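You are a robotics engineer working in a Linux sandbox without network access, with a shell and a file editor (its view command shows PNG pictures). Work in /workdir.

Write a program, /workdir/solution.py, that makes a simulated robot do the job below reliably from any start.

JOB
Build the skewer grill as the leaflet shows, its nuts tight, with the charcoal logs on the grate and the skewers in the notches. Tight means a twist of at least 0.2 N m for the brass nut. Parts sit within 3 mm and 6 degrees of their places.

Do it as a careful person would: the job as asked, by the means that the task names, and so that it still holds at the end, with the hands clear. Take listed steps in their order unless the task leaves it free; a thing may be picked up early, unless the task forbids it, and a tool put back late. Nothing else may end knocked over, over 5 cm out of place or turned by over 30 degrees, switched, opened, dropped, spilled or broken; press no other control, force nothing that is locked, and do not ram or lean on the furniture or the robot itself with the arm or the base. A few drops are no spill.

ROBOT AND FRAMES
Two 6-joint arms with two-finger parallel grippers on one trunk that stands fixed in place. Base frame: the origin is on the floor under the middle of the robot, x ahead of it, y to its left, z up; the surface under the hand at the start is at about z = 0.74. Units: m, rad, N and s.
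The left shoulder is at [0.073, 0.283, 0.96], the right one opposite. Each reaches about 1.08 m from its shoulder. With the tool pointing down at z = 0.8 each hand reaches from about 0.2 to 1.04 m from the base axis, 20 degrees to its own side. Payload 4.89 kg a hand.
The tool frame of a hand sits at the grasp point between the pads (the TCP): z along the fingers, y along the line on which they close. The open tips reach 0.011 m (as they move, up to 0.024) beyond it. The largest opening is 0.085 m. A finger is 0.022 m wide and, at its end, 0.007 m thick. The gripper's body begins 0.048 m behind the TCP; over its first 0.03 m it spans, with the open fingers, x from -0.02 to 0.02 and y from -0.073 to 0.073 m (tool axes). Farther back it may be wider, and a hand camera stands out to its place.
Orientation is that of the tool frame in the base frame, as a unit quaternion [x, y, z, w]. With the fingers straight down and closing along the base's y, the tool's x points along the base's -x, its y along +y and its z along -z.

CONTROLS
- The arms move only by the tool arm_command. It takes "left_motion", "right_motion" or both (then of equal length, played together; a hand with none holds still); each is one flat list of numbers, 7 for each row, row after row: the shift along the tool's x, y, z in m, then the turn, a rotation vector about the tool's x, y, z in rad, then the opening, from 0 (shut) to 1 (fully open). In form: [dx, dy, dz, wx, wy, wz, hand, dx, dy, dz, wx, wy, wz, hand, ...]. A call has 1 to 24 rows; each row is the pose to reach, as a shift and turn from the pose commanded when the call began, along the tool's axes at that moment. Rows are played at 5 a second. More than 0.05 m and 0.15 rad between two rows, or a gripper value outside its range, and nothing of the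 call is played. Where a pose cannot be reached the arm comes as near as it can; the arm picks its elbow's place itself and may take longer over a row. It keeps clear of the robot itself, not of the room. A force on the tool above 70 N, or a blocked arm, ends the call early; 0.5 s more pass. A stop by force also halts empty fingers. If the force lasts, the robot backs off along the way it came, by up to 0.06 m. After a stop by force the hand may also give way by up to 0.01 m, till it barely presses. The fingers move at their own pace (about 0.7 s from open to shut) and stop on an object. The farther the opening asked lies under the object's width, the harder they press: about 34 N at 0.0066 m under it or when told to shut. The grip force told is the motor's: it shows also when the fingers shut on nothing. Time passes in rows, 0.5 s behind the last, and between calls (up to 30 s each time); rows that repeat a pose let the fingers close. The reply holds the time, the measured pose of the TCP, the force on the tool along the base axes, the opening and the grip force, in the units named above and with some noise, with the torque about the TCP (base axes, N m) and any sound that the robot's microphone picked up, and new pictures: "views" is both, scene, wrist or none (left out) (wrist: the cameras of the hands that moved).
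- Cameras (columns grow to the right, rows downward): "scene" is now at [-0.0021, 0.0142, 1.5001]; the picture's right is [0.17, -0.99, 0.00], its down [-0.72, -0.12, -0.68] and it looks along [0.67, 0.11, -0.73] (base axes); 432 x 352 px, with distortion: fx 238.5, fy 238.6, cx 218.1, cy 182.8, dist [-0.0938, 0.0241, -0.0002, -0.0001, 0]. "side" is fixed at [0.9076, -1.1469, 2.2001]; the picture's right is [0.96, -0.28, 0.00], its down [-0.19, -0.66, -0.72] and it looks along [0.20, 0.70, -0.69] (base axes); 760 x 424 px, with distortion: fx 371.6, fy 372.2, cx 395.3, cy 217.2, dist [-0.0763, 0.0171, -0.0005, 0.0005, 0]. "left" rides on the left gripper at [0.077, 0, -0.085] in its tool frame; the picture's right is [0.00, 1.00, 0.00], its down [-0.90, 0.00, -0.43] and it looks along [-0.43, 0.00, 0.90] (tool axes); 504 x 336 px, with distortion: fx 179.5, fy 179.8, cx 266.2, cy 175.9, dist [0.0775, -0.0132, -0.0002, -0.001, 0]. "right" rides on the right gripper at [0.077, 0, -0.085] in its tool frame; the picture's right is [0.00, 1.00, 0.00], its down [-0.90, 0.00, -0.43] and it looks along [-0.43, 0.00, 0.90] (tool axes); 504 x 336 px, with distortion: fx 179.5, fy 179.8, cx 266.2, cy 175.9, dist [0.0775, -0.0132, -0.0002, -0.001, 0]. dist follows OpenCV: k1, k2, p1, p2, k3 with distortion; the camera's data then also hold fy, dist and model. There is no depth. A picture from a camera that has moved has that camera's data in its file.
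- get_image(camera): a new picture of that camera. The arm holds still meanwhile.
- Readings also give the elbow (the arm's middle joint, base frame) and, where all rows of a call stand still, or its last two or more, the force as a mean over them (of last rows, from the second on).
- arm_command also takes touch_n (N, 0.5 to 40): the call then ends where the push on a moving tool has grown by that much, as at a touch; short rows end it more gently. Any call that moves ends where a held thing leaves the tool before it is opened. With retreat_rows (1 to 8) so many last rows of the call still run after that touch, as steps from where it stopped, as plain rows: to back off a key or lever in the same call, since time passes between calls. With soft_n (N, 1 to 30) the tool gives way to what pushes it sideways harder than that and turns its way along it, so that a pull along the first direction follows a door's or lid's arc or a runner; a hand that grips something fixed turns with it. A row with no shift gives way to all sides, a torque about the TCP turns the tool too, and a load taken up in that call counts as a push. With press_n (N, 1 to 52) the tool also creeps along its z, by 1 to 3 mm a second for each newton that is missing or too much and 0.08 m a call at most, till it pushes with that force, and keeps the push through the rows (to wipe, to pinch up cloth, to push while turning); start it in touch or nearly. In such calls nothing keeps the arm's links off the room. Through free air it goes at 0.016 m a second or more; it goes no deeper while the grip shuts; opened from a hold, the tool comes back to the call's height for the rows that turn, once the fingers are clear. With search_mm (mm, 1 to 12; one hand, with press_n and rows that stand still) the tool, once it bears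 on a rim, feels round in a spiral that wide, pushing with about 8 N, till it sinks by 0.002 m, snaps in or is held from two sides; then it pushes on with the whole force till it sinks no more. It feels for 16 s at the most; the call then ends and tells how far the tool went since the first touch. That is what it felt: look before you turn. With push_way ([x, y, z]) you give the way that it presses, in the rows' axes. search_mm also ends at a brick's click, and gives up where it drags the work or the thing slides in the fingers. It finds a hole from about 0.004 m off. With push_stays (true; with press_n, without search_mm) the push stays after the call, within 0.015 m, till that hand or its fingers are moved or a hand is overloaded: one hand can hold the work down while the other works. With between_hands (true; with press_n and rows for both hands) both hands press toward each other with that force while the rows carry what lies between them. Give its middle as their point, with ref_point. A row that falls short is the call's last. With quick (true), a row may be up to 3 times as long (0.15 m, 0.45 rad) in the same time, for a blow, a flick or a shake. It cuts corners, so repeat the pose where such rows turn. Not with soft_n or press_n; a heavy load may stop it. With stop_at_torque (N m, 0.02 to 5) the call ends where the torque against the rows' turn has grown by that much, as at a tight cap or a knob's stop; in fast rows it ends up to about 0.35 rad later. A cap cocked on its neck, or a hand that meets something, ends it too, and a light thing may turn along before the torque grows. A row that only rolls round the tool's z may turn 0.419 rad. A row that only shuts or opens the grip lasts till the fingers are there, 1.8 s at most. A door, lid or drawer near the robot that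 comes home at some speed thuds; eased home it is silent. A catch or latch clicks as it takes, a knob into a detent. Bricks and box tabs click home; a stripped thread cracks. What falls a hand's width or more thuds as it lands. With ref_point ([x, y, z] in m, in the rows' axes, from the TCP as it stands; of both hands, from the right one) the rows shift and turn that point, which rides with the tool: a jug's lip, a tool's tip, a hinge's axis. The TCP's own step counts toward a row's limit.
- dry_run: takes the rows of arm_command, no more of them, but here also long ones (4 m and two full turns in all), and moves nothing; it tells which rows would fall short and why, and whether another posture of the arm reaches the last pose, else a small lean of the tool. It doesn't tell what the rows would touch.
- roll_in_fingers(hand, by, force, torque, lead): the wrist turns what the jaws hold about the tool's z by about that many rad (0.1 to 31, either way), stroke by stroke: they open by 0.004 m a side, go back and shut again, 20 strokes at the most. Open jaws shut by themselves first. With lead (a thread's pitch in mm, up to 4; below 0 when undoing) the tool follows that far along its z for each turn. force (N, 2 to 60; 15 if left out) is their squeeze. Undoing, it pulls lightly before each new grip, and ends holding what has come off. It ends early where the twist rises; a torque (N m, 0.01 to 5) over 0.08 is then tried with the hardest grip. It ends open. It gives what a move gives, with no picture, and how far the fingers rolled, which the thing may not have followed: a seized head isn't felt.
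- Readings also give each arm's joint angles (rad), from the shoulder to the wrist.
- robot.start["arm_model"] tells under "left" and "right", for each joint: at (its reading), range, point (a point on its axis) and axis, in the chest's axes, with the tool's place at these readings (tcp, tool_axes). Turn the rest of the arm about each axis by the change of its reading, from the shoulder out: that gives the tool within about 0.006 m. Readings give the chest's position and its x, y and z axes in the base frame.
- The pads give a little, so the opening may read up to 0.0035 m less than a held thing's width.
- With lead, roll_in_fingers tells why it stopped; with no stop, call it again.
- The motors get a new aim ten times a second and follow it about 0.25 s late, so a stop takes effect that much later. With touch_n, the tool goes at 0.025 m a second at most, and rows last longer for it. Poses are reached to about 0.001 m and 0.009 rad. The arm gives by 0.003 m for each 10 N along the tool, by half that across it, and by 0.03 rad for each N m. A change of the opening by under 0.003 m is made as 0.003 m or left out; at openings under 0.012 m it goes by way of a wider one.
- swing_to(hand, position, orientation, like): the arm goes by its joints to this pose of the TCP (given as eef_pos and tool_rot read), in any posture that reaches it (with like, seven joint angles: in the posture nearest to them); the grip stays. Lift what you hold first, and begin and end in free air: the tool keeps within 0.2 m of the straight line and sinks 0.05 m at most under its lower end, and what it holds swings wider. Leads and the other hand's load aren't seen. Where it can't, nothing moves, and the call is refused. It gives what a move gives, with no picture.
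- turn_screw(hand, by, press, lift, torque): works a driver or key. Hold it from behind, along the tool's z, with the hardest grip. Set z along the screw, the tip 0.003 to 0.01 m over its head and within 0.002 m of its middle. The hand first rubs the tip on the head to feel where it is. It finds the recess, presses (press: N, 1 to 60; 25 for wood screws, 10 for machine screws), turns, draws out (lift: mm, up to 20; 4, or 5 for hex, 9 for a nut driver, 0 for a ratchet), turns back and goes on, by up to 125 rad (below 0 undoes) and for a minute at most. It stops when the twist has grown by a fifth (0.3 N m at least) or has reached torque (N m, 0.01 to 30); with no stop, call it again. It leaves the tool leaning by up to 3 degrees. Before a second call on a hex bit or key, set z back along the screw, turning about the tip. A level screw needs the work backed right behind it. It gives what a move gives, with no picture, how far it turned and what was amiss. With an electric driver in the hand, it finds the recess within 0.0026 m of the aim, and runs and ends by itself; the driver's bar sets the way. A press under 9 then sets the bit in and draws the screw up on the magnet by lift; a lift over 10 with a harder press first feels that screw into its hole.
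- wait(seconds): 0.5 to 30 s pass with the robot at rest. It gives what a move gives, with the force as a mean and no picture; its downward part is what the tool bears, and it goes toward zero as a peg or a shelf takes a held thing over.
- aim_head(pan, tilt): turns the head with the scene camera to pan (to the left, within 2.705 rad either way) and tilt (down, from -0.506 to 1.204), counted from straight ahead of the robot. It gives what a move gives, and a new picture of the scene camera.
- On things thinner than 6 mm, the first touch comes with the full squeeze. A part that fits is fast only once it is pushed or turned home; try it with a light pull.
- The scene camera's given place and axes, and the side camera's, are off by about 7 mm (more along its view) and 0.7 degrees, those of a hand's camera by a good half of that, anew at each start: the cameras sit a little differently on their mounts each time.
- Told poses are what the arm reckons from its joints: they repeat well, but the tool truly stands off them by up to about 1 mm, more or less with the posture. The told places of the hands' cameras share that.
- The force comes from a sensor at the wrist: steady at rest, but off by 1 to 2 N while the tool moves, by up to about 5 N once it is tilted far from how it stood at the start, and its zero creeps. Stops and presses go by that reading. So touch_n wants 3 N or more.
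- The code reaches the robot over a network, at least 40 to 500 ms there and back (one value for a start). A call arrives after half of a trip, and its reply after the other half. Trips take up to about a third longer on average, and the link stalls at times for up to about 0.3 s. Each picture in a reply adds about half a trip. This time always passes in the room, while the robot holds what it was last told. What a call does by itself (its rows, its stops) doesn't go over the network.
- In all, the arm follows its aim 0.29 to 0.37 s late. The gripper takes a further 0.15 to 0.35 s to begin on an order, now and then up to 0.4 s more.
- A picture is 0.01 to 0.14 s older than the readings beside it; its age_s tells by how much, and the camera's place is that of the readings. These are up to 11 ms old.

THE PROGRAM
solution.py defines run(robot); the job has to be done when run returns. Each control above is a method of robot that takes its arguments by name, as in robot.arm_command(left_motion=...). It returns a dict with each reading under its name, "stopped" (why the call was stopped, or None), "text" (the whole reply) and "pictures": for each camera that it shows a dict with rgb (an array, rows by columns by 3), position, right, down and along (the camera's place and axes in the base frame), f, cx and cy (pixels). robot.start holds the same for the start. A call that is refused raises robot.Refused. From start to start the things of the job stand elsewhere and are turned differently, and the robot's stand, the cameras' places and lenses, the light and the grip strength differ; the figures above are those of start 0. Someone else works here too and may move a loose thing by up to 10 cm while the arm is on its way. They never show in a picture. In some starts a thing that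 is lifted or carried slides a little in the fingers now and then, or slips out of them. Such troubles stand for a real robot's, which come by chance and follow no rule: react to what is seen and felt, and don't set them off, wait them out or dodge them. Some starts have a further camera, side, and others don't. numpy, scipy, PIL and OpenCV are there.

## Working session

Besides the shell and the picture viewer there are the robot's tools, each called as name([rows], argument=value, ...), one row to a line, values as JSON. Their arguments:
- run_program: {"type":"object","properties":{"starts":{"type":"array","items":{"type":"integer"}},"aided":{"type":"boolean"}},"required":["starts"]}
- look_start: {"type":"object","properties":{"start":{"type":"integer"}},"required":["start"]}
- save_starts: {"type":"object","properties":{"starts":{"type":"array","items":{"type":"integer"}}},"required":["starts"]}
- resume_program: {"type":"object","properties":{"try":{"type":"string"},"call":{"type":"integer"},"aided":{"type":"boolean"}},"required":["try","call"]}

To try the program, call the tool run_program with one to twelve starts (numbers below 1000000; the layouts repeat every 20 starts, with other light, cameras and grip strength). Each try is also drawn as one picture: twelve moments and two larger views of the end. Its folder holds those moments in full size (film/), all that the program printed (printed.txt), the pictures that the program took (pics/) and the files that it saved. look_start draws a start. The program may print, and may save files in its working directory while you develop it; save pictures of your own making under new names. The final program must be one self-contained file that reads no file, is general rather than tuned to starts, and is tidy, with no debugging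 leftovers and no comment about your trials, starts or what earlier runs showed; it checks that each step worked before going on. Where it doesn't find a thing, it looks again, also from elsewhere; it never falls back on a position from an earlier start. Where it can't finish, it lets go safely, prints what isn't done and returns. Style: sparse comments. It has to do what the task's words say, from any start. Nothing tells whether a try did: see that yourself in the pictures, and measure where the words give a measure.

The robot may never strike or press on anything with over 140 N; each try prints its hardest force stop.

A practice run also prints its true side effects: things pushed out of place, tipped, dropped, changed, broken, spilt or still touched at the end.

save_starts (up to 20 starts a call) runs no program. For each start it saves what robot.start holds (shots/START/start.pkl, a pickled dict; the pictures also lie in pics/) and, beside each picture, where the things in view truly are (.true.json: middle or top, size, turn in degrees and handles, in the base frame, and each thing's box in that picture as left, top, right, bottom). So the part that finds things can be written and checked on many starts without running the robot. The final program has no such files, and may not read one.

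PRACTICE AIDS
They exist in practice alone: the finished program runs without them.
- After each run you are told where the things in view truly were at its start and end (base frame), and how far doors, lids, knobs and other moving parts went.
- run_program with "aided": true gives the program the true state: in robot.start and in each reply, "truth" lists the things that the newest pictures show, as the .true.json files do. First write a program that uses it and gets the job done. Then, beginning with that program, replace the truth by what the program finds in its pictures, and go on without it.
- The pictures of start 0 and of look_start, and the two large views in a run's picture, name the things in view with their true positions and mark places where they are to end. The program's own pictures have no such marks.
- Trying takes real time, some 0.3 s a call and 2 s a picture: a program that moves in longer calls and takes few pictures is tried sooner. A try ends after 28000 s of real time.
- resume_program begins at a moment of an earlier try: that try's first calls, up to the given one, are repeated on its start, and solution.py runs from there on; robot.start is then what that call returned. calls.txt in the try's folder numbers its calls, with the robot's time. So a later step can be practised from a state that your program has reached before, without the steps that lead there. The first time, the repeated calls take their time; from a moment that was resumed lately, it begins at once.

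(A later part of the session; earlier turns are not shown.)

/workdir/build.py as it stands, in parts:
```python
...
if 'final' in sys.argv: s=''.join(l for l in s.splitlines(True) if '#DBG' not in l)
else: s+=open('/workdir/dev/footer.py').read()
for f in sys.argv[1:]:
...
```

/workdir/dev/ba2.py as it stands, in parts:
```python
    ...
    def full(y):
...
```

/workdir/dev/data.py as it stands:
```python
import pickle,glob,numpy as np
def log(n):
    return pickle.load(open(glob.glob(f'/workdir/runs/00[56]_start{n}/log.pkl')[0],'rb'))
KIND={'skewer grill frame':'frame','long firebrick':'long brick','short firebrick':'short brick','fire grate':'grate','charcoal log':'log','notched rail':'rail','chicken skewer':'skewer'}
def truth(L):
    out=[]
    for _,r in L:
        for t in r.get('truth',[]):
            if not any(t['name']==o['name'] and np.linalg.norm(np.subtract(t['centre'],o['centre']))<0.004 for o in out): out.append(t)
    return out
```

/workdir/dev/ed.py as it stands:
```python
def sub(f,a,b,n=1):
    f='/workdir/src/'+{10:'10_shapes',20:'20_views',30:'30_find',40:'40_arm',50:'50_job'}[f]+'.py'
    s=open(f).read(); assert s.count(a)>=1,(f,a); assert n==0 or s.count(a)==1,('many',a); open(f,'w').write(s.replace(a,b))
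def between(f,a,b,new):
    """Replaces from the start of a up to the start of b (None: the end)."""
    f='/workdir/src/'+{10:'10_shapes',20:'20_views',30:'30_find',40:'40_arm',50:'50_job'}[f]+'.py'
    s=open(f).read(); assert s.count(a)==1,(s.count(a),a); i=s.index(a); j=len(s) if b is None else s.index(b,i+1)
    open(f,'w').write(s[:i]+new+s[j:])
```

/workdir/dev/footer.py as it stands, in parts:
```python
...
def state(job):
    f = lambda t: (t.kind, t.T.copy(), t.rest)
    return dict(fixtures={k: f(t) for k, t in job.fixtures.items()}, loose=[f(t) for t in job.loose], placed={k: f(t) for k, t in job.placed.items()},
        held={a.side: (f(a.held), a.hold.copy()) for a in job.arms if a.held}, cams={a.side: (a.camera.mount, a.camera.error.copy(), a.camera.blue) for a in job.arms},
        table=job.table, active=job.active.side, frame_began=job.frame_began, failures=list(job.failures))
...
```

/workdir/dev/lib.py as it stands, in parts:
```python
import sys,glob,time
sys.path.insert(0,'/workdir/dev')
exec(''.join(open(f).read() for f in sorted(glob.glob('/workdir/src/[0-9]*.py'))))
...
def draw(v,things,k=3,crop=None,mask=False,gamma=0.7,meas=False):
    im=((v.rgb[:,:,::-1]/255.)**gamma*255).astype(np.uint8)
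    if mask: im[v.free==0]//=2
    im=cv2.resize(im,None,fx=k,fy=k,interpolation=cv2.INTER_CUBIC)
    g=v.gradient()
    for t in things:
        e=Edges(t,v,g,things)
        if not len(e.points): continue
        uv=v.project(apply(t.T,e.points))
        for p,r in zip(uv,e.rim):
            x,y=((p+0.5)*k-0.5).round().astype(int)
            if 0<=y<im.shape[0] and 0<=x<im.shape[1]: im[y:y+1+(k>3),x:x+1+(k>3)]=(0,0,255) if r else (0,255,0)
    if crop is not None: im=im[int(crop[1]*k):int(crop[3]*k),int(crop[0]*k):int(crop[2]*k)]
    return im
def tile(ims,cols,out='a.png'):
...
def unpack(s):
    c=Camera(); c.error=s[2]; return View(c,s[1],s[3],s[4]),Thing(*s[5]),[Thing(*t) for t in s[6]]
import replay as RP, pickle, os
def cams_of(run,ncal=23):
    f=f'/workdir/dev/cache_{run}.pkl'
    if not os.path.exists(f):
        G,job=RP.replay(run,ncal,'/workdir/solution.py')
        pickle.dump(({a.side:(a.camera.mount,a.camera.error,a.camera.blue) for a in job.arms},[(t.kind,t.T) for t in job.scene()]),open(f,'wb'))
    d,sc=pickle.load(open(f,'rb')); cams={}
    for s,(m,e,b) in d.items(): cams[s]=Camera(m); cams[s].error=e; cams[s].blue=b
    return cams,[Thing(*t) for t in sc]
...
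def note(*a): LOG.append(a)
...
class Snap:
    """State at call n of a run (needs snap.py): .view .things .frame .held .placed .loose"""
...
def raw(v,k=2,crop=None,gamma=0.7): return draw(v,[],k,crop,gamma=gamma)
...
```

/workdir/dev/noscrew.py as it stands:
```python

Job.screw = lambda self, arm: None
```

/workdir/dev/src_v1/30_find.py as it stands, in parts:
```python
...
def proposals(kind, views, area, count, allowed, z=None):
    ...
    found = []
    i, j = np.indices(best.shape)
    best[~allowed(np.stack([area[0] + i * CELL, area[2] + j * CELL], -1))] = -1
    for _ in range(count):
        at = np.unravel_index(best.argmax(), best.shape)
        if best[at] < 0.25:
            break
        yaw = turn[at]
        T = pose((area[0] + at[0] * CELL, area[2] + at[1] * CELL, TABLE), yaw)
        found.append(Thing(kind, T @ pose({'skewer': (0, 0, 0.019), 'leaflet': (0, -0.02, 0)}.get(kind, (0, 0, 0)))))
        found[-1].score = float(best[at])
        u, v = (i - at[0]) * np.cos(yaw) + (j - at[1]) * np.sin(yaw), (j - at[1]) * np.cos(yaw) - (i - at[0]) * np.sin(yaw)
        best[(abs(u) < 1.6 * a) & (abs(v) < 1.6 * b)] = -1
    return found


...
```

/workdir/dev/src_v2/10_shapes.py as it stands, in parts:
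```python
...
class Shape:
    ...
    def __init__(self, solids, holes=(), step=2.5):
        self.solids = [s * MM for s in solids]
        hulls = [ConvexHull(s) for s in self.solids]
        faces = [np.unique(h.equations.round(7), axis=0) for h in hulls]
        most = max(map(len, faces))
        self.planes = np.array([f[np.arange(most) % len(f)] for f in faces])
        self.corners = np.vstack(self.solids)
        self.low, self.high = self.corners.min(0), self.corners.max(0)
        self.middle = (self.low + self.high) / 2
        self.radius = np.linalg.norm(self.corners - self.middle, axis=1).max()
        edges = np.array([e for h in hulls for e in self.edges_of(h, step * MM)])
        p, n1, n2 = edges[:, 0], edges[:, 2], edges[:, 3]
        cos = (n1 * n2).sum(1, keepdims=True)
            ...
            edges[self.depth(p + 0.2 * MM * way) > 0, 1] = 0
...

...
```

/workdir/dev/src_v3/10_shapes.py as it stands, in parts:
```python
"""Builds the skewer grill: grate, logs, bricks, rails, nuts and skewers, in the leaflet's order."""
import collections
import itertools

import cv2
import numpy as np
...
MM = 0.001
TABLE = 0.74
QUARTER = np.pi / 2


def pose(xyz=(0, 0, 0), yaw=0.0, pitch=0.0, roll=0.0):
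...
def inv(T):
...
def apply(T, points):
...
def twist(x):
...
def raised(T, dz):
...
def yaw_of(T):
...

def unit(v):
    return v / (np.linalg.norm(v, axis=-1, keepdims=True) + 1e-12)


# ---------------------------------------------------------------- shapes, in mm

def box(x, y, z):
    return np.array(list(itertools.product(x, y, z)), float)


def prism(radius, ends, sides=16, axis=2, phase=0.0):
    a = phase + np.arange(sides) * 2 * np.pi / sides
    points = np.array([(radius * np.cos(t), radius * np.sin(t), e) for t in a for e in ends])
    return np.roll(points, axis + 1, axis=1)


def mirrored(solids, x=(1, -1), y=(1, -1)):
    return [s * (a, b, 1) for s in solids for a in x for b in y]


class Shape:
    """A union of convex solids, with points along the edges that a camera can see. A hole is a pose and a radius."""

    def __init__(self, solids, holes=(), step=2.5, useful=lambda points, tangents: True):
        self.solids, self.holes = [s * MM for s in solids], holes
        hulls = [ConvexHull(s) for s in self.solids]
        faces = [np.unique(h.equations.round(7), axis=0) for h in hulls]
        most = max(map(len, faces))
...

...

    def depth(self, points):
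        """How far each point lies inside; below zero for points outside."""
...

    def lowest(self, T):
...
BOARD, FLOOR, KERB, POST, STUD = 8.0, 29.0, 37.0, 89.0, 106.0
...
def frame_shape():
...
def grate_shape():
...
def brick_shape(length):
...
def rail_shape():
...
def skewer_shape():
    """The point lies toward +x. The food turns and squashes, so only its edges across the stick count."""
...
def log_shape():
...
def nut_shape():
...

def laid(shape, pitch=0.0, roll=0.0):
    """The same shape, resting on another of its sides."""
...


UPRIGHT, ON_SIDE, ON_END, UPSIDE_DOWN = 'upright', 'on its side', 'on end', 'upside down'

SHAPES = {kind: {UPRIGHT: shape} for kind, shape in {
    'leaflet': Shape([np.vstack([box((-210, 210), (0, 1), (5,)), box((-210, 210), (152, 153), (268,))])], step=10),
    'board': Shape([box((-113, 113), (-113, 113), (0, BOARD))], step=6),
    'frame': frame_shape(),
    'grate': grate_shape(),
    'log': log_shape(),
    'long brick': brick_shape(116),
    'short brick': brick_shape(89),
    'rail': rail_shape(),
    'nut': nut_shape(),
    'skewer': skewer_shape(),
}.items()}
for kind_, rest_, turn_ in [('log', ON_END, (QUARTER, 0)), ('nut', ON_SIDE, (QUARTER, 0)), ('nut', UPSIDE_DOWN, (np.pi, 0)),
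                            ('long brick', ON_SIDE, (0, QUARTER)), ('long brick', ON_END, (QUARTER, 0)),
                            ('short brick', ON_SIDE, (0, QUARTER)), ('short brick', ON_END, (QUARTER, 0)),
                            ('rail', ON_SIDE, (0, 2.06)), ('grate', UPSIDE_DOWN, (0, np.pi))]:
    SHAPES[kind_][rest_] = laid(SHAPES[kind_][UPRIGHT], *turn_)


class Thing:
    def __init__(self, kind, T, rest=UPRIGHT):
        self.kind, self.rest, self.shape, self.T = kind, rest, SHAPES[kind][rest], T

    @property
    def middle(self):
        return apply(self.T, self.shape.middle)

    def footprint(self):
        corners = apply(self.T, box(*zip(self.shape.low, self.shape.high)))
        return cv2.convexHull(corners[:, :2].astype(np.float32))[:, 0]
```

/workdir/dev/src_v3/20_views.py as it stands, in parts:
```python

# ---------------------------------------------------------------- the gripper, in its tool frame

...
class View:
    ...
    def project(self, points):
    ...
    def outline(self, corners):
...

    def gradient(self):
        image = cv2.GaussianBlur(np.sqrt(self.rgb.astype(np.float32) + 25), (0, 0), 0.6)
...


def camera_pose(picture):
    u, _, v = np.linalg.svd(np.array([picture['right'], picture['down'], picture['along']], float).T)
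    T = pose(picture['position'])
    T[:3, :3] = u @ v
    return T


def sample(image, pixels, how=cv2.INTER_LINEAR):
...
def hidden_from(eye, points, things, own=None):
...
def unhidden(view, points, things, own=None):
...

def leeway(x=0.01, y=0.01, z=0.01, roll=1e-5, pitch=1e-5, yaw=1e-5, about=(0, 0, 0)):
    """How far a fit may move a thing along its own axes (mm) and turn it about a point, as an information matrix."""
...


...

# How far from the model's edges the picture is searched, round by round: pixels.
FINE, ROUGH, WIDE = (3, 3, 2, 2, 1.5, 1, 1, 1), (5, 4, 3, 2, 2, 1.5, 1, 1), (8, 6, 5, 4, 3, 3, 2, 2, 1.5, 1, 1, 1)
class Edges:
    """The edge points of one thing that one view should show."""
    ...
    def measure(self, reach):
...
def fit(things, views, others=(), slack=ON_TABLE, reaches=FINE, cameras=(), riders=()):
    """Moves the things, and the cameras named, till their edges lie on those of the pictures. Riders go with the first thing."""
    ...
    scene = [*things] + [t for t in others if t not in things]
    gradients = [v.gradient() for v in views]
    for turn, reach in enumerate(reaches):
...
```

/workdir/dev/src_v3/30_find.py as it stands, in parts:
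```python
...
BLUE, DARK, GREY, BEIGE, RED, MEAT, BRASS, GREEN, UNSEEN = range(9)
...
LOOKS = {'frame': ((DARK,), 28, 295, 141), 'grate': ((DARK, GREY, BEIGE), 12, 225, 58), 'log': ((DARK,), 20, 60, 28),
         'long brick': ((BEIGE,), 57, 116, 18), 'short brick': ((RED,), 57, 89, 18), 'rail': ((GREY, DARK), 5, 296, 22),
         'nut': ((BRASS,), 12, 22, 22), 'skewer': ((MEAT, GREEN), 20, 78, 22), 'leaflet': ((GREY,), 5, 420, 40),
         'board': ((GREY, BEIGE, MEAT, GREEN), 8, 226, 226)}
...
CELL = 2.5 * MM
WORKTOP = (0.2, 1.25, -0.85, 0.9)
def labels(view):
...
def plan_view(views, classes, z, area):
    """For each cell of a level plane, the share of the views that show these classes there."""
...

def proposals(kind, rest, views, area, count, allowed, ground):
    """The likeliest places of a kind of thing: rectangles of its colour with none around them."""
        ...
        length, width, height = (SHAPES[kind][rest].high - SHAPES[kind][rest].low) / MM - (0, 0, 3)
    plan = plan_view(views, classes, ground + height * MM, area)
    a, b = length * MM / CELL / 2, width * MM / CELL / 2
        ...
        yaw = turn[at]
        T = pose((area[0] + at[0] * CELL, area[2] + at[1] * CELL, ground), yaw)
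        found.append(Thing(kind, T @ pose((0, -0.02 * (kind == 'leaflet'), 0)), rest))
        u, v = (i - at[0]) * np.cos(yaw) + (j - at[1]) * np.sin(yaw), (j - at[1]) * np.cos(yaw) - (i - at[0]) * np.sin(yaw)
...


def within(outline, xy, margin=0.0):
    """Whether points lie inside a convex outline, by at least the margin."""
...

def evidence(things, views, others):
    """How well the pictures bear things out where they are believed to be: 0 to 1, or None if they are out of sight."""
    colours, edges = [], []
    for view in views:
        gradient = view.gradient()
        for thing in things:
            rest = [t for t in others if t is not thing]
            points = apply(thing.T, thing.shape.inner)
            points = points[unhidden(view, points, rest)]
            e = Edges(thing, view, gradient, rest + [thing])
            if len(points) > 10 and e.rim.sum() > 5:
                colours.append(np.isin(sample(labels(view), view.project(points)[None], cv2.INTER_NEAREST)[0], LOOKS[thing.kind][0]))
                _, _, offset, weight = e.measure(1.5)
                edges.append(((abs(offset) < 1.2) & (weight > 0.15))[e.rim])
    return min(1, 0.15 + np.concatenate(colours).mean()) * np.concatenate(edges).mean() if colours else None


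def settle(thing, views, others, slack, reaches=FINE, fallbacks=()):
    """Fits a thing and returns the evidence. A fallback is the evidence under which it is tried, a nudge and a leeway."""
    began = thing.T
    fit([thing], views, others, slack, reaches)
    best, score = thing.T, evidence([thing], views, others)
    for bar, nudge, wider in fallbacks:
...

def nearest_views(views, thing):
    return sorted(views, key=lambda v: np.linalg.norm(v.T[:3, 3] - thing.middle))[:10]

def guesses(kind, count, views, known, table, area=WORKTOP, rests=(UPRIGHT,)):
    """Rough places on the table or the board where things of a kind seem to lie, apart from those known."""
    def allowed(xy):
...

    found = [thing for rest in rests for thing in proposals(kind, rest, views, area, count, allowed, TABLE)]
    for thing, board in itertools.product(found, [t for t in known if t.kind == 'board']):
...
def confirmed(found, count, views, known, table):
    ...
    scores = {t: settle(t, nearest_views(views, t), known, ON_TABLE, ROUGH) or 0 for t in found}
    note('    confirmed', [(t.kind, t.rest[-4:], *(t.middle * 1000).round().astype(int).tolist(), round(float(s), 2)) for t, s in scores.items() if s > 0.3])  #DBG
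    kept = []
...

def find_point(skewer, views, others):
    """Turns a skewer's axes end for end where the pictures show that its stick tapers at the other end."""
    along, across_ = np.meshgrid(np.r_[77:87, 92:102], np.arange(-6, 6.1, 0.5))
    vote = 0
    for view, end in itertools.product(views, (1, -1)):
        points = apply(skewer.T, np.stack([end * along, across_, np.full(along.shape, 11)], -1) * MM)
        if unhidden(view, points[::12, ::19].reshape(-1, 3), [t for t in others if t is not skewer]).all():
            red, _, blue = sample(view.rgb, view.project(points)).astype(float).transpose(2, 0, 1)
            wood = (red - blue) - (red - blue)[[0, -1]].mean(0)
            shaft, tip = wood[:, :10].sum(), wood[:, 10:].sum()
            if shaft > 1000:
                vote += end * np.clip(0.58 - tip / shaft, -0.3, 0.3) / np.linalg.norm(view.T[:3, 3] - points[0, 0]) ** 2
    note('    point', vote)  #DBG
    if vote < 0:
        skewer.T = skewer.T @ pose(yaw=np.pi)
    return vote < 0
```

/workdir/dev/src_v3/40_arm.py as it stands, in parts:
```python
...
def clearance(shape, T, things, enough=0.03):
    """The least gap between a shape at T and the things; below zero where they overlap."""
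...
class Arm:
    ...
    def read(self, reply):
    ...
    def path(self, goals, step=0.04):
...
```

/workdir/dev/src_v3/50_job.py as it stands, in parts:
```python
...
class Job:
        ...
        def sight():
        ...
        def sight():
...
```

```bash
cd /workdir && export OMP_NUM_THREADS=1 OPENBLAS_NUM_THREADS=1
cat > dev/w3.py <<'E'
from lib import *
GRID=120
RAYS=np.stack([*np.meshgrid(np.arange(-170,171)/GRID,np.arange(-115,116)/GRID),np.ones((231,341))],-1).astype(np.float32)
def render(view,things,table):
    T=view.T; world=RAYS@T[:3,:3].T.astype(np.float32)
    depth=np.where(world[...,2]<-0.05,(TABLE-T[2,3])/np.minimum(world[...,2],-0.05),9).astype(np.float32)
    owner=np.where(within(table,T[:2,3]+world[...,:2]*depth[...,None],0.015),len(things),-1)
    for k,t in enumerate(things):
        M=inv(T)@t.T
        for solid,planes in zip(t.shape.solids,t.shape.planes):
            c=apply(M,solid)
            if c[:,2].max()<0.01: continue
            px=c[:,:2]/np.maximum(c[:,2:],0.01)*GRID+(170,115)
            (x0,y0),(x1,y1)=np.clip([px.min(0),px.max(0)+2],0,(341,231)).astype(int)
            if x1<=x0 or y1<=y0: continue
            n=planes[:,:3]@M[:3,:3].T; d=planes[:,3]-n@M[:3,3]
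            slope=RAYS[y0:y1,x0:x1]@n.T; tt=-d/np.where(slope==0,1e-9,slope)
            enter=np.where(slope<0,tt,0).max(-1); leave=np.where(slope>=0,tt,9).min(-1)
            hit=(enter<leave)&(enter<depth[y0:y1,x0:x1])
            depth[y0:y1,x0:x1][hit]=enter[hit]; owner[y0:y1,x0:x1][hit]=k
    seen=sample(labels(view),view.project(apply(T,RAYS)),cv2.INTER_NEAREST)
    return owner,depth,seen
PAL=np.array([(200,150,90),(30,30,30),(170,170,170),(140,200,230),(40,40,200),(90,140,255),(0,220,255),(0,180,0),(255,0,255)],np.uint8)
if __name__=='__main__':
  C=collections.defaultdict(lambda:np.zeros(9)); per=collections.defaultdict(list)
  for st in (0,4,6,7,9,17,11):
    run=f'010_start{st}'; ns=sorted({int(l.split()[0]) for l in open(f'/workdir/runs/{run}/notes.txt') if ' sits ' in l})
    c=collections.defaultdict(lambda:np.zeros(9))
    for n in ns[:7 if st!=11 else 4]:
        s=Snap(run,n,'after'); t0=time.time(); o,d,seen=render(s.view,s.things,s.st['table']); dt=time.time()-t0
        flat=cv2.erode(o.astype(np.float32),np.ones((3,3)))==cv2.dilate(o.astype(np.float32),np.ones((3,3)))
        for k,t in enumerate(s.things+[None]): c[t.kind if t else 'table']+=np.bincount(seen[(o==k)&(flat|(t is not None and t.kind in('grate','nut','skewer')))],minlength=9)
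    for k in c: per[k].append(c[k][:8]/max(1,c[k][:8].sum()))
  print(dt,'BLUE DARK GREY BEIGE RED MEAT BRASS GREEN')
  for k in per: print(f'{k:12}',np.mean(per[k],0),np.max(per[k],0))
  ims=[]
  for run,n in (('010_start11',193),('010_start11',194),('010_start14',49),('010_start14',50)):
    s=Snap(run,n,'before'); ims+= [raw(s.view,1),PAL[labels(s.view)]]
  tile(ims,2)
E
cd dev && python3 w3.py
```

```text
0.09432435035705566 BLUE DARK GREY BEIGE RED MEAT BRASS GREEN
leaflet      [0.   0.03 0.83 0.1  0.02 0.02 0.   0.  ] [0.   0.04 0.87 0.12 0.02 0.03 0.   0.  ]
frame        [0.   0.94 0.01 0.01 0.   0.   0.   0.04] [0.   0.96 0.02 0.02 0.   0.   0.   0.06]
board        [0.01 0.   0.96 0.03 0.   0.   0.   0.  ] [0.06 0.02 0.99 0.11 0.   0.   0.   0.01]
rail         [0.   0.11 0.88 0.   0.   0.   0.   0.  ] [0.02 0.18 0.91 0.01 0.   0.   0.   0.  ]
short brick  [0. 0. 0. 0. 1. 0. 0. 0.] [0. 0. 0. 0. 1. 0. 0. 0.]
long brick   [0.   0.   0.   0.99 0.   0.01 0.   0.  ] [0.   0.   0.02 1.   0.   0.02 0.   0.  ]
log          [0.   0.99 0.   0.   0.   0.   0.   0.  ] [0.   1.   0.   0.01 0.01 0.   0.   0.01]
skewer       [0.   0.   0.01 0.24 0.   0.47 0.05 0.09] [0.   0.   0.03 0.54 0.   0.65 0.09 0.14]
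nut          [0.01 0.01 0.03 0.09 0.   0.01 0.74 0.12] [0.02 0.02 0.06 0.12 0.01 0.01 0.81 0.26]
grate        [0.   0.04 0.43 0.51 0.   0.   0.   0.01] [0.   0.06 0.65 0.72 0.   0.01 0.   0.02]
table        [1. 0. 0. 0. 0. 0. 0. 0.] [1. 0. 0. 0. 0. 0. 0. 0.]
```

View /workdir/view/a.png

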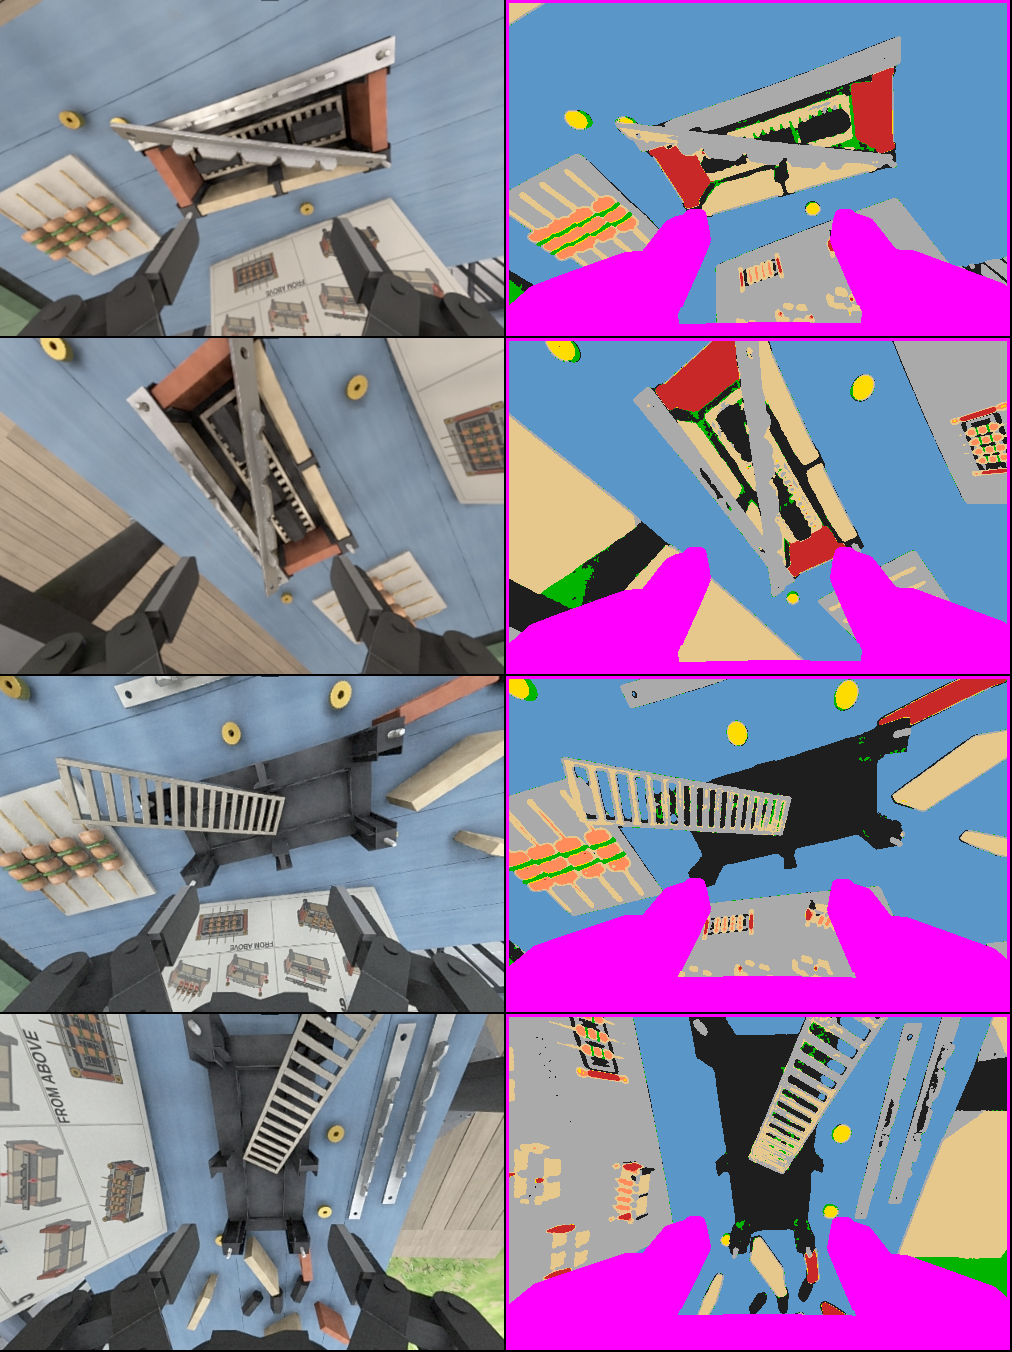

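```bash
cd /workdir && cat > /tmp/e1.py <<'E'
import sys; sys.path.insert(0,'/workdir/dev')
from ed import *
# ---- shapes
sub(10,"import collections\nimport itertools\n","import collections\nimport functools\nimport itertools\n")
sub(10,"QUARTER = np.pi / 2\n","QUARTER = np.pi / 2\nX, Y, Z = np.eye(3)\n")
sub(10,'''def unit(v):
    return v / (np.linalg.norm(v, axis=-1, keepdims=True) + 1e-12)
''','''def unit(v):
    return v / (np.linalg.norm(v, axis=-1, keepdims=True) + 1e-12)


def angle_between(a, b):
    return np.arccos(np.clip(a @ b, -1, 1))


def turning(a, b):
    """The shortest turn from one direction to another, as a rotation vector."""
    return unit(np.cross(a, b)) * angle_between(a, b) if a @ b > -0.9999 else np.pi * unit(np.cross(a, (0, 1, 0.01)))


def turn_about(point, rotvec):
    return pose(point) @ twist(np.r_[0, 0, 0, rotvec]) @ pose(-point)


def axes(origin, y, z):
    T = pose(origin)
    T[:3, :3] = np.transpose([np.cross(y, z), y, z])
    return T
''')
sub(10,"self.solids, self.holes = [s * MM for s in solids], holes","self.solids = [s * MM for s in solids]")
sub(10,"hulls = [ConvexHull(s) for s in self.solids]\n","self.hulls = hulls = [ConvexHull(s) for s in self.solids]\n")
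sub(10,'''    def depth(self, points):''','''    @functools.cached_property
    def skin(self):
        """Points spread evenly over the surface, their normals, and the area that each stands for."""
        triangles = np.concatenate([h.points[h.simplices] for h in self.hulls])
        normals = np.concatenate([h.equations[:, :3] for h in self.hulls])
        areas = np.cumsum(np.linalg.norm(np.cross(*(triangles[:, 1:] - triangles[:, :1]).transpose(1, 0, 2)), axis=1) / 2)
        chosen = np.searchsorted(areas, (np.arange(240) + 0.5) / 240 * areas[-1])
        points = np.einsum('nk,nkj->nj', np.random.default_rng(0).dirichlet((1, 1, 1), 240), triangles[chosen])
        outside = self.depth(points + 0.2 * MM * normals[chosen]) < 0
        return points[outside], normals[chosen][outside], areas[-1] / 240

    def depth(self, points):''')
between(10,"def laid(shape","# ---------------------------------------------------------------- the gripper",'''SHAPES = {
    'leaflet': Shape([np.vstack([box((-210, 210), (0, 1), (5,)), box((-210, 210), (152, 153), (268,))])], step=10),
    'board': Shape([box((-113, 113), (-113, 113), (0, BOARD))], step=6),
    'frame': frame_shape(),
    'grate': grate_shape(),
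    'log': log_shape(),
    'long brick': brick_shape(116),
    'short brick': brick_shape(89),
    'rail': rail_shape(),
    'nut': nut_shape(),
    'skewer': skewer_shape(),
}


def fan(first, second, count, arc=2 * np.pi):
    return [first * np.cos(a) + second * np.sin(a) for a in np.arange(count) * arc / count]


# How a part can lie: which of its directions point up, how many regrips that is from upright,
# and from what tilt it settles there by itself.
BRICK_RESTS = [((Z, -Z), 0, 0), ((X, -X), 1, 0), ((Y, -Y), 2, 0)]
RESTS = {
    'grate': [((Z,), 0, 0.85), ((X, -X, Y, -Y), 1, 0), ((-Z,), 2, 0)],
    'log': [(fan(Z, Y, 6), 0, 0.3), ((X, -X), 1, 0)],
    'long brick': BRICK_RESTS,
    'short brick': BRICK_RESTS,
    'rail': [((Z,), 0, 0.9), ([s * Y * np.sin(2.06) + Z * np.cos(2.06) for s in (1, -1)], 1, 0)],
    'nut': [((Z,), 0, 0.4), (fan(X, Y, 24), 1, 0), ((-Z,), 2, 0)],
    'skewer': [(fan(Z, Y, 72), 0, 0.3)],
}


class Thing:
    def __init__(self, kind, T):
        self.kind, self.shape, self.T = kind, SHAPES[kind], T

    @property
    def middle(self):
        return apply(self.T, self.shape.middle)

    @property
    def bottom(self):
        return self.shape.lowest(self.T)

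    @property
    def top(self):
        return apply(self.T, self.shape.corners)[:, 2].max()

    @property
    def upright(self):
        return self.T[2, 2] > np.cos(0.04)

    def footprint(self):
        corners = apply(self.T, box(*zip(self.shape.low, self.shape.high)))
        return cv2.convexHull(corners[:, :2].astype(np.float32))[:, 0]

    def right_axes(self):
        """Of the axes that describe the same solid, takes the most upright."""
        up = max(RESTS[self.kind][0][0], key=lambda up: up @ self.T[2, :3])
        self.T = self.T @ turn_about(self.shape.middle, turning(Z, up))


''')
# ---- views
between(20,"    def gradient(self):","\n\ndef camera_pose",'''
@functools.lru_cache(12)
def gradient_of(view):
    image = cv2.GaussianBlur(np.sqrt(view.rgb.astype(np.float32) + 25), (0, 0), 0.6)
    return [cv2.Sobel(image, -1, *d, ksize=3, scale=1 / 8) for d in ((1, 0), (0, 1))]
''')
sub(20,"gradients = [v.gradient() for v in views]","gradients = [gradient_of(v) for v in views]")
between(20,"def leeway(","# How far from the model",'''def leeway(x=0.01, y=0.01, z=0.01, roll=1e-5, pitch=1e-5, yaw=1e-5, about=np.eye(4)):
    """How far a fit may shift a thing (mm) and turn it, by axes given in its own: an information matrix."""
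    S = block_diag(about[:3, :3], about[:3, :3]) * (x * MM, y * MM, z * MM, roll, pitch, yaw)
    S[:3, 3:] = np.cross(about[:3, 3], S[3:, 3:].T).T
    return np.linalg.inv(S @ S.T)


def level_leeway(thing, z=0.01):
    return leeway(50, 50, z, yaw=1, about=inv(thing.T) @ pose(thing.middle))


ON_TABLE = leeway(50, 50, yaw=1)
ON_MOUNT = leeway(6, 6, 8, 0.01, 0.01, 0.01)

''')
# ---- find
between(30,"def proposals(kind, rest","    plan = plan_view(views, classes, ground",'''def proposals(kind, views, area, count, allowed):
    """The likeliest places of an upright thing on the table: rectangles of its colour with none around them."""
    classes, height, length, width = LOOKS[kind]
''')
sub(30,"plan_view(views, classes, ground + height * MM, area)","plan_view(views, classes, TABLE + height * MM, area)")
sub(30,"area[2] + at[1] * CELL, ground), yaw)","area[2] + at[1] * CELL, TABLE), yaw)")
sub(30,"(kind == 'leaflet'), 0)), rest))","(kind == 'leaflet'), 0))))")
between(30,"def evidence(","def nearest_views",'''def evidence(things, views, others):
    """How well the pictures bear things out where they are believed to be: 0 to 1, or None if they are out of sight."""
    colours, edges = [], []
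    for view, thing in itertools.product(views, things):
        rest, classes, eye = [t for t in others if t is not thing], LOOKS[thing.kind][0], view.T[:3, 3]
        points = apply(thing.T, thing.shape.inner)
        points = points[unhidden(view, points, rest)]
        e = Edges(thing, view, gradient_of(view), rest + [thing])
        if len(points) > 10 and e.rim.sum() > 5:
            colours.append(np.isin(sample(labels(view), view.project(points)[None], cv2.INTER_NEAREST)[0], classes))
            points, _, offset, weight = e.measure(1.5)
            alike = hidden_from(eye, points + 0.2 * unit(points - eye), [t for t in rest if LOOKS[t.kind][0] == classes])
            edges.append(np.maximum((abs(offset) < 1.2) & (weight > 0.15), 0.5 * alike)[e.rim])
    return min(1, 0.15 + np.concatenate(colours).mean()) * np.concatenate(edges).mean() if colours else None


def settle(thing, views, others, slack, reaches=FINE):
    fit([thing], views, others, slack, reaches)
    return evidence([thing], views, others)


''')
sub(30,"def guesses(kind, count, views, known, table, area=WORKTOP, rests=(UPRIGHT,)):","def guesses(kind, count, views, known, table, area=WORKTOP):")
sub(30,"found = [thing for rest in rests for thing in proposals(kind, rest, views, area, count, allowed, TABLE)]","found = proposals(kind, views, area, count, allowed)")
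sub(30,"(t.kind, t.rest[-4:], ","(t.kind, ")
between(30,"def find_point(",None,'''def find_point(skewer, views, others):
    """Turns a skewer's axes end for end where the pictures show that its stick tapers at the other end."""
    along, aside = np.meshgrid(np.r_[77:87, 94:102], np.arange(-6, 6.1, 0.5))
    tapers = {1: [], -1: []}
    for view, end in itertools.product(views, tapers):
        points = apply(skewer.T, np.stack([end * along, aside, np.full(along.shape, 11)], -1) * MM)
        if unhidden(view, points[::12, ::17].reshape(-1, 3), [t for t in others if t is not skewer]).all():
            red, _, blue = sample(view.rgb, view.project(points)).astype(float).transpose(2, 0, 1)
            wood = (red - blue) - (red - blue)[[0, -1]].mean(0)
            shaft, tip = wood[:, :10].sum(), wood[:, 10:].sum()
            if shaft > 1000:
                tapers[end].append((np.clip(tip / shaft, 0, 1), np.linalg.norm(view.T[:3, 3] - points[0, 0]) ** -2))
    ahead, behind = (np.average([BLUNTNESS] + [t for t, _ in seen], weights=[0.1] + [w for _, w in seen]) for seen in tapers.values())
    note('    point', ahead, behind, len(tapers[1]), len(tapers[-1]))  #DBG
    if ahead > behind:
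        skewer.T = skewer.T @ pose(yaw=np.pi)


BLUNTNESS = 0.5
''')
open('/workdir/src/35_hunt.py','w').write('''

# ---------------------------------------------------------------- finding a part that may lie any way up

TONES = {'table': {BLUE: 1}, 'frame': {DARK: 0.95, GREEN: 0.05}, 'board': {GREY: 0.95, BEIGE: 0.1}, 'log': {DARK: 1},
         'grate': {GREY: 0.45, BEIGE: 0.5, DARK: 0.05, GREEN: 0.02}, 'long brick': {BEIGE: 1}, 'short brick': {RED: 1},
         'rail': {GREY: 0.85, DARK: 0.12, BEIGE: 0.03}, 'nut': {BRASS: 0.75, GREEN: 0.15, BEIGE: 0.08},
         'skewer': {MEAT: 0.5, BEIGE: 0.25, GREEN: 0.1, BRASS: 0.05}}
# Rolls about a part's length that leave its outline much the same.
LIKENESSES = {'grate': (0, np.pi), 'nut': (0, np.pi), 'log': (0, np.pi / 6), 'rail': np.arange(6) * np.pi / 3}
FOCAL, CENTRE = 120, np.array([170, 115])
RAYS = np.stack([*np.meshgrid(*(np.arange(-c, c + 1) / FOCAL for c in CENTRE)), np.ones(2 * CENTRE[::-1] + 1)], -1).astype(np.float32)


def tones(kind):
    """How likely each class of colour is on a kind of thing; anything may show on unknown ground."""
    return np.array([0.03 + TONES[kind].get(tone, 0) if kind in TONES else 1 for tone in range(UNSEEN + 1)], np.float32)


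class Surprise:
    """A view without its distortion: where its colours speak for a kind of part rather than for the things known."""

    def __init__(self, view, kind, known, table):
        self.T = view.T
        self.depth, behind = self.render(known, table)
        seen = sample(labels(view), view.project(apply(self.T, RAYS)), cv2.INTER_NEAREST)
        expected = np.array([tones(k) for k in [t.kind for t in known] + ['table', None]])[behind, seen]
        gain = np.clip(np.log(tones(kind)[seen] / cv2.dilate(expected, np.ones((3, 3)))) / 2.5, -1, 1) * (seen != UNSEEN)
        self.gain = cv2.GaussianBlur(gain, (0, 0), 0.7)

    def render(self, known, table):
        """The depth along each ray, and the number of the thing that it meets."""
        world = RAYS @ self.T[:3, :3].T
        depth = (TABLE - self.T[2, 3]) / np.minimum(world[..., 2], -0.05)
        behind = np.where(within(table, self.T[:2, 3] + world[..., :2] * depth[..., None], 0.015), len(known), -1)
        for number, thing in enumerate(known):
            T = inv(self.T) @ thing.T
            for solid, planes in zip(thing.shape.solids, thing.shape.planes):
                corners = apply(T, solid)
                pixels = corners[:, :2] / np.maximum(corners[:, 2:], 0.01) * FOCAL + CENTRE
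                (x0, y0), (x1, y1) = np.clip([pixels.min(0), pixels.max(0) + 2], 0, 2 * CENTRE + 1).astype(int)
                planes = (planes @ inv(T)).astype(np.float32)
                slope = RAYS[y0:y1, x0:x1] @ planes[:, :3].T
                t = -planes[:, 3] / np.where(slope == 0, 1e-9, slope)
                enter, leave = np.where(slope < 0, t, 0).max(-1), np.where(slope >= 0, t, 9).min(-1)
                hit = enter < np.minimum(leave, depth[y0:y1, x0:x1])
                depth[y0:y1, x0:x1][hit], behind[y0:y1, x0:x1][hit] = enter[hit], number
        return depth, behind

    def at(self, points):
        """For points in the camera's axes: the gain, and whether a known thing hides them."""
        z = np.maximum(points[..., 2], 0.02)
        x, y = (np.clip(points[..., k] / z * FOCAL + CENTRE[k] + 0.5, 0, 2 * CENTRE[k]).astype(np.int32) for k in (0, 1))
        hidden = z > self.depth[y, x] + 0.002
        return self.gain[y, x] * ~hidden, hidden

    def sources(self, count, random):
        """Points along the rays that the known things leave unexplained."""
        odds = np.maximum(self.gain.ravel().astype(float) - 0.15, 1e-9)
        rays = random.choice(len(odds), count, p=odds / odds.sum())
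        depth = self.depth.ravel()[rays] - 0.16 * random.random(count) ** 2
        return apply(self.T, RAYS.reshape(-1, 3)[rays] * depth[:, None])


def worth(shape, poses, surprises):
    """How much of what is unexplained a shape would explain in each pose: 1 at best, for one that shows its mean outline."""
    points, normals, area = (np.float32(a) for a in shape.skin)
    total, buried, ideal = 0, True, 0
    for surprise in surprises:
        T = (inv(surprise.T) @ poses).astype(np.float32)
        seen = points @ T[:, :3, :3].transpose(0, 2, 1) + T[:, None, :3, 3]
        facing = -np.einsum('nij,ni->nj', T[:, :3, :3], T[:, :3, 3]) @ normals.T - (points * normals).sum(1)
        gain, hidden = surprise.at(seen)
        total = total + (gain * np.maximum(facing, 0) / np.maximum(seen[..., 2], 0.05) ** 3).mean(1)
        buried = buried & hidden
        ideal += 0.25 / (surprise.T[2, 3] - TABLE) ** 2
    return total / ideal - 0.5 * buried.mean(1)


def swarm(kind, surprises, allowed):
    """Rough poses of a stray part: random tries, of which the best are shaken ever more gently."""
    shape, random = SHAPES[kind], np.random.default_rng(0)
    spots = np.vstack([surprise.sources(8000, random) for surprise in surprises])
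    spots = spots[allowed(spots[:, :2])]
    spots = spots[np.argsort(-sum(s.at(apply(inv(s.T), spots))[0] for s in surprises))[:1 + len(spots) // 4]]
    if not len(spots):
        return []
    count = 8000
    ups = [group[random.integers(len(group))] for group, _, _ in RESTS[kind] for _ in range(12)]
    turns = (Rotation.from_rotvec(random.normal(size=(count, 3)) * random.choice((0.02, 0.25, 0.8), (count, 1)) * (1, 1, 0))
             * Rotation.from_rotvec(random.random((count, 1)) * 2 * np.pi * Z)
             * Rotation.from_rotvec(random.choice([turning(up, Z) for up in ups], count)))
    poses = np.tile(np.eye(4), (count, 1, 1))
    poses[:, :3, :3], poses[:, :3, 3] = turns.as_matrix(), random.choice(spots, count) - turns.apply(random.choice(shape.inner, count))
    levers = np.array([np.hypot(*np.delete(shape.high - shape.middle, k)) for k in range(3)])

    def rated(poses):
        return np.concatenate([worth(shape, poses[k:k + 1000], surprises) for k in range(0, len(poses), 1000)])

    scores = rated(poses)
    for kept, step in zip(np.geomspace(250, 30, 30).astype(int), np.geomspace(0.012, 0.001, 30)):
        best = np.argsort(-scores)[:kept]
        shake = random.normal(size=(kept, 12, 6)) * step * random.choice((0, 0.4, 1.3), (kept, 12, 6))
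        shake[:, 0] = 0
        moves = np.tile(np.eye(4), (kept, 12, 1, 1))
        moves[..., :3, :3] = Rotation.from_rotvec((shake[..., 3:] / levers).reshape(-1, 3)).as_matrix().reshape(kept, 12, 3, 3)
        moves[..., :3, 3] = shake[..., :3] + shape.middle - moves[..., :3, :3] @ shape.middle
        tries = poses[best, None] @ moves
        scores = rated(tries.reshape(-1, 4, 4)).reshape(kept, 12)
        poses, scores = tries[np.arange(kept), scores.argmax(1)], scores.max(1)
    distinct = []
    for T in poses[np.argsort(-scores)]:
        if all(shape.depth(apply(inv(other) @ T, shape.corners)).min() < -0.005 for other in distinct):
            distinct.append(T)
    return distinct[:4]


def at_rest(part):
    """The part in each of the ways of lying level that are near its pose."""
    for ups, _, _ in RESTS[part.kind]:
        up = max((part.T[:3, :3] @ up for up in ups), key=lambda up: up[2])
        if up[2] > np.cos(0.6):
            yield Thing(part.kind, turn_about(part.middle, turning(up, Z)) @ part.T)


def hunt(kind, views, known, table, allowed):
    """The stray part of a kind that the pictures show best, or None."""
    surprises = [Surprise(view, kind, known, table) for view in views]
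    shape, found = SHAPES[kind], []
    boards = [t for t in known if t.kind == 'board']

    def rate(part, slack, bonus):
        shown = settle(part, nearest_views(views, part), known, slack, ROUGH) or 0
        gain = worth(shape, part.T[None], surprises)[0]
        gap = min(clearance(shape, part.T, known), part.bottom - TABLE)
        part.right_axes()
        found.append((shown + gain + bonus - min(0.5, 40 * max(0, abs(gap) - 0.001)), shown, gain, part))

    for rough, roll in itertools.product(swarm(kind, surprises, allowed), LIKENESSES.get(kind, (0,))):
        part = Thing(kind, rough @ turn_about(shape.middle, roll * X))
        rate(part, leeway(10, 10, 10, 0.3, 0.3, 0.3, pose(shape.middle)), 0)
        for level in at_rest(part):
            ground = TABLE + BOARD * MM * any(within(t.footprint(), level.middle[:2]) for t in boards)
            if level.bottom < ground + 0.012:
                level.T = raised(level.T, ground - level.bottom)
                rate(level, level_leeway(level), 0.08)
            else:
                rate(level, level_leeway(level, 10), 0.04)
    found.sort(key=lambda entry: -entry[0])
    for score, shown, gain, part in found[:3]: note('    hunt', kind, part.middle * 1000, 'up', part.T[2, :3] * 100, 'yaw', np.degrees(yaw_of(part.T)), score, shown, gain)  #DBG
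    return next((part for score, shown, gain, part in found if shown > 0.45 and gain > 0.05 and score > 0.65 and allowed(part.middle[:2])), None)
''')
E
python3 /tmp/e1.py && python3 - <<'E'
import re
s=open('/workdir/dev/ed.py').read().replace("30:'30_find',","30:'30_find',35:'35_hunt',45:'45_grips',")
open('/workdir/dev/ed.py','w').write(s)
s=open('/workdir/dev/lib.py').read().replace("g=v.gradient()","g=gradient_of(v)").replace("Thing(*t)","Thing(*t[:2])")
open('/workdir/dev/lib.py','w').write(s)
s=open('/workdir/dev/footer.py').read().replace("t.T.copy(), t.rest)","t.T.copy())")
open('/workdir/dev/footer.py','w').write(s)
E
```

```text
Traceback (most recent call last):
  File "/tmp/e1.py", line 44, in <module>
    between(10,"def laid(shape","# ---------------------------------------------------------------- the gripper",'''SHAPES = {
    ~~~~~~~^^^^^^^^^^^^^^^^^^^^^^^^^^^^^^^^^^^^^^^^^^^^^^^^^^^^^^^^^^^^^^^^^^^^^^^^^^^^^^^^^^^^^^^^^^^^^^^^^^^^^^^^^^^^^^^^^^^
  File "/workdir/dev/ed.py", line 7, in between
    s=open(f).read(); assert s.count(a)==1,(s.count(a),a); i=s.index(a); j=len(s) if b is None else s.index(b,i+1)
                                                                                                    ~~~~~~~^^^^^^^
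ValueError: substring not found
```

```bash
cd /workdir && cp dev/src_v3/* src/ && python3 - <<'E'
s=open('/tmp/e1.py').read()
s=s.replace('''between(10,"def laid(shape","# ---------------------------------------------------------------- the gripper",''','''between(10,"def laid(shape",None,''').replace('''turning(Z, up))


\'\'\')''','''turning(Z, up))
\'\'\')''')
open('/tmp/e1.py','w').write(s)
E
python3 /tmp/e1.py && python3 - <<'E'
import re
s=open('/workdir/dev/ed.py').read().replace("30:'30_find',","30:'30_find',35:'35_hunt',45:'45_grips',")
open('/workdir/dev/ed.py','w').write(s)
s=open('/workdir/dev/lib.py').read().replace("g=v.gradient()","g=gradient_of(v)").replace("Thing(*t)","Thing(*t[:2])")
open('/workdir/dev/lib.py','w').write(s)
s=open('/workdir/dev/footer.py').read().replace("t.T.copy(), t.rest)","t.T.copy())")
open('/workdir/dev/footer.py','w').write(s)
E
head -5 src/20_views.py; tail -5 src/10_shapes.py; grep -n "F \[" runs/010_start0/notes.txt | grep held | awk 'NR%3==0' | cut -c1-120 | sed 's/.*F//' | tr '\n' ' '
```

```text
# ---------------------------------------------------------------- the gripper, in its tool frame

STROKE = 0.0852

    def right_axes(self):
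        """Of the axes that describe the same solid, takes the most upright."""
        up = max(RESTS[self.kind][0][0], key=lambda up: up @ self.T[2, :3])
        self.T = self.T @ turn_about(self.shape.middle, turning(Z, up))
 [-0.2 -0.4 -3.6] open 58  [-0.4 0.1 0.2] open 32  [0.0 -0.5 0.3] open 32  [0.0 -0.1 -0.2] open 32  [0.4 0.0 -0.9] open 18  [0.2 0.1 -1.4] open 18  [0.5 0.0 -1.1] open 18  [-0.2 -0.5 -0.9] open 18  [-0.6 0.2 -1.1] open 18  [-0.6 -0.5 -0.8] open 18  [-0.4 -0.1 -2.8] open 4  [-0.5 -0.6 -2.7] open 4  [-0.6 -0.7 0.2] open 24.8  [-0.6 -0.4 -0.6] open 24.8  [-0.4 -0.4 -0.4] open 24.8  [-0.4 -0.6 -0.4] open 24.4  [-0.4 0.1 -0.5] open 3.6  [-0.4 0.1 -0.4] open 3.2  [0.3 0.5 -0.3] open 3.6  [-0.5 0.2 0.0] open 3.6 
```

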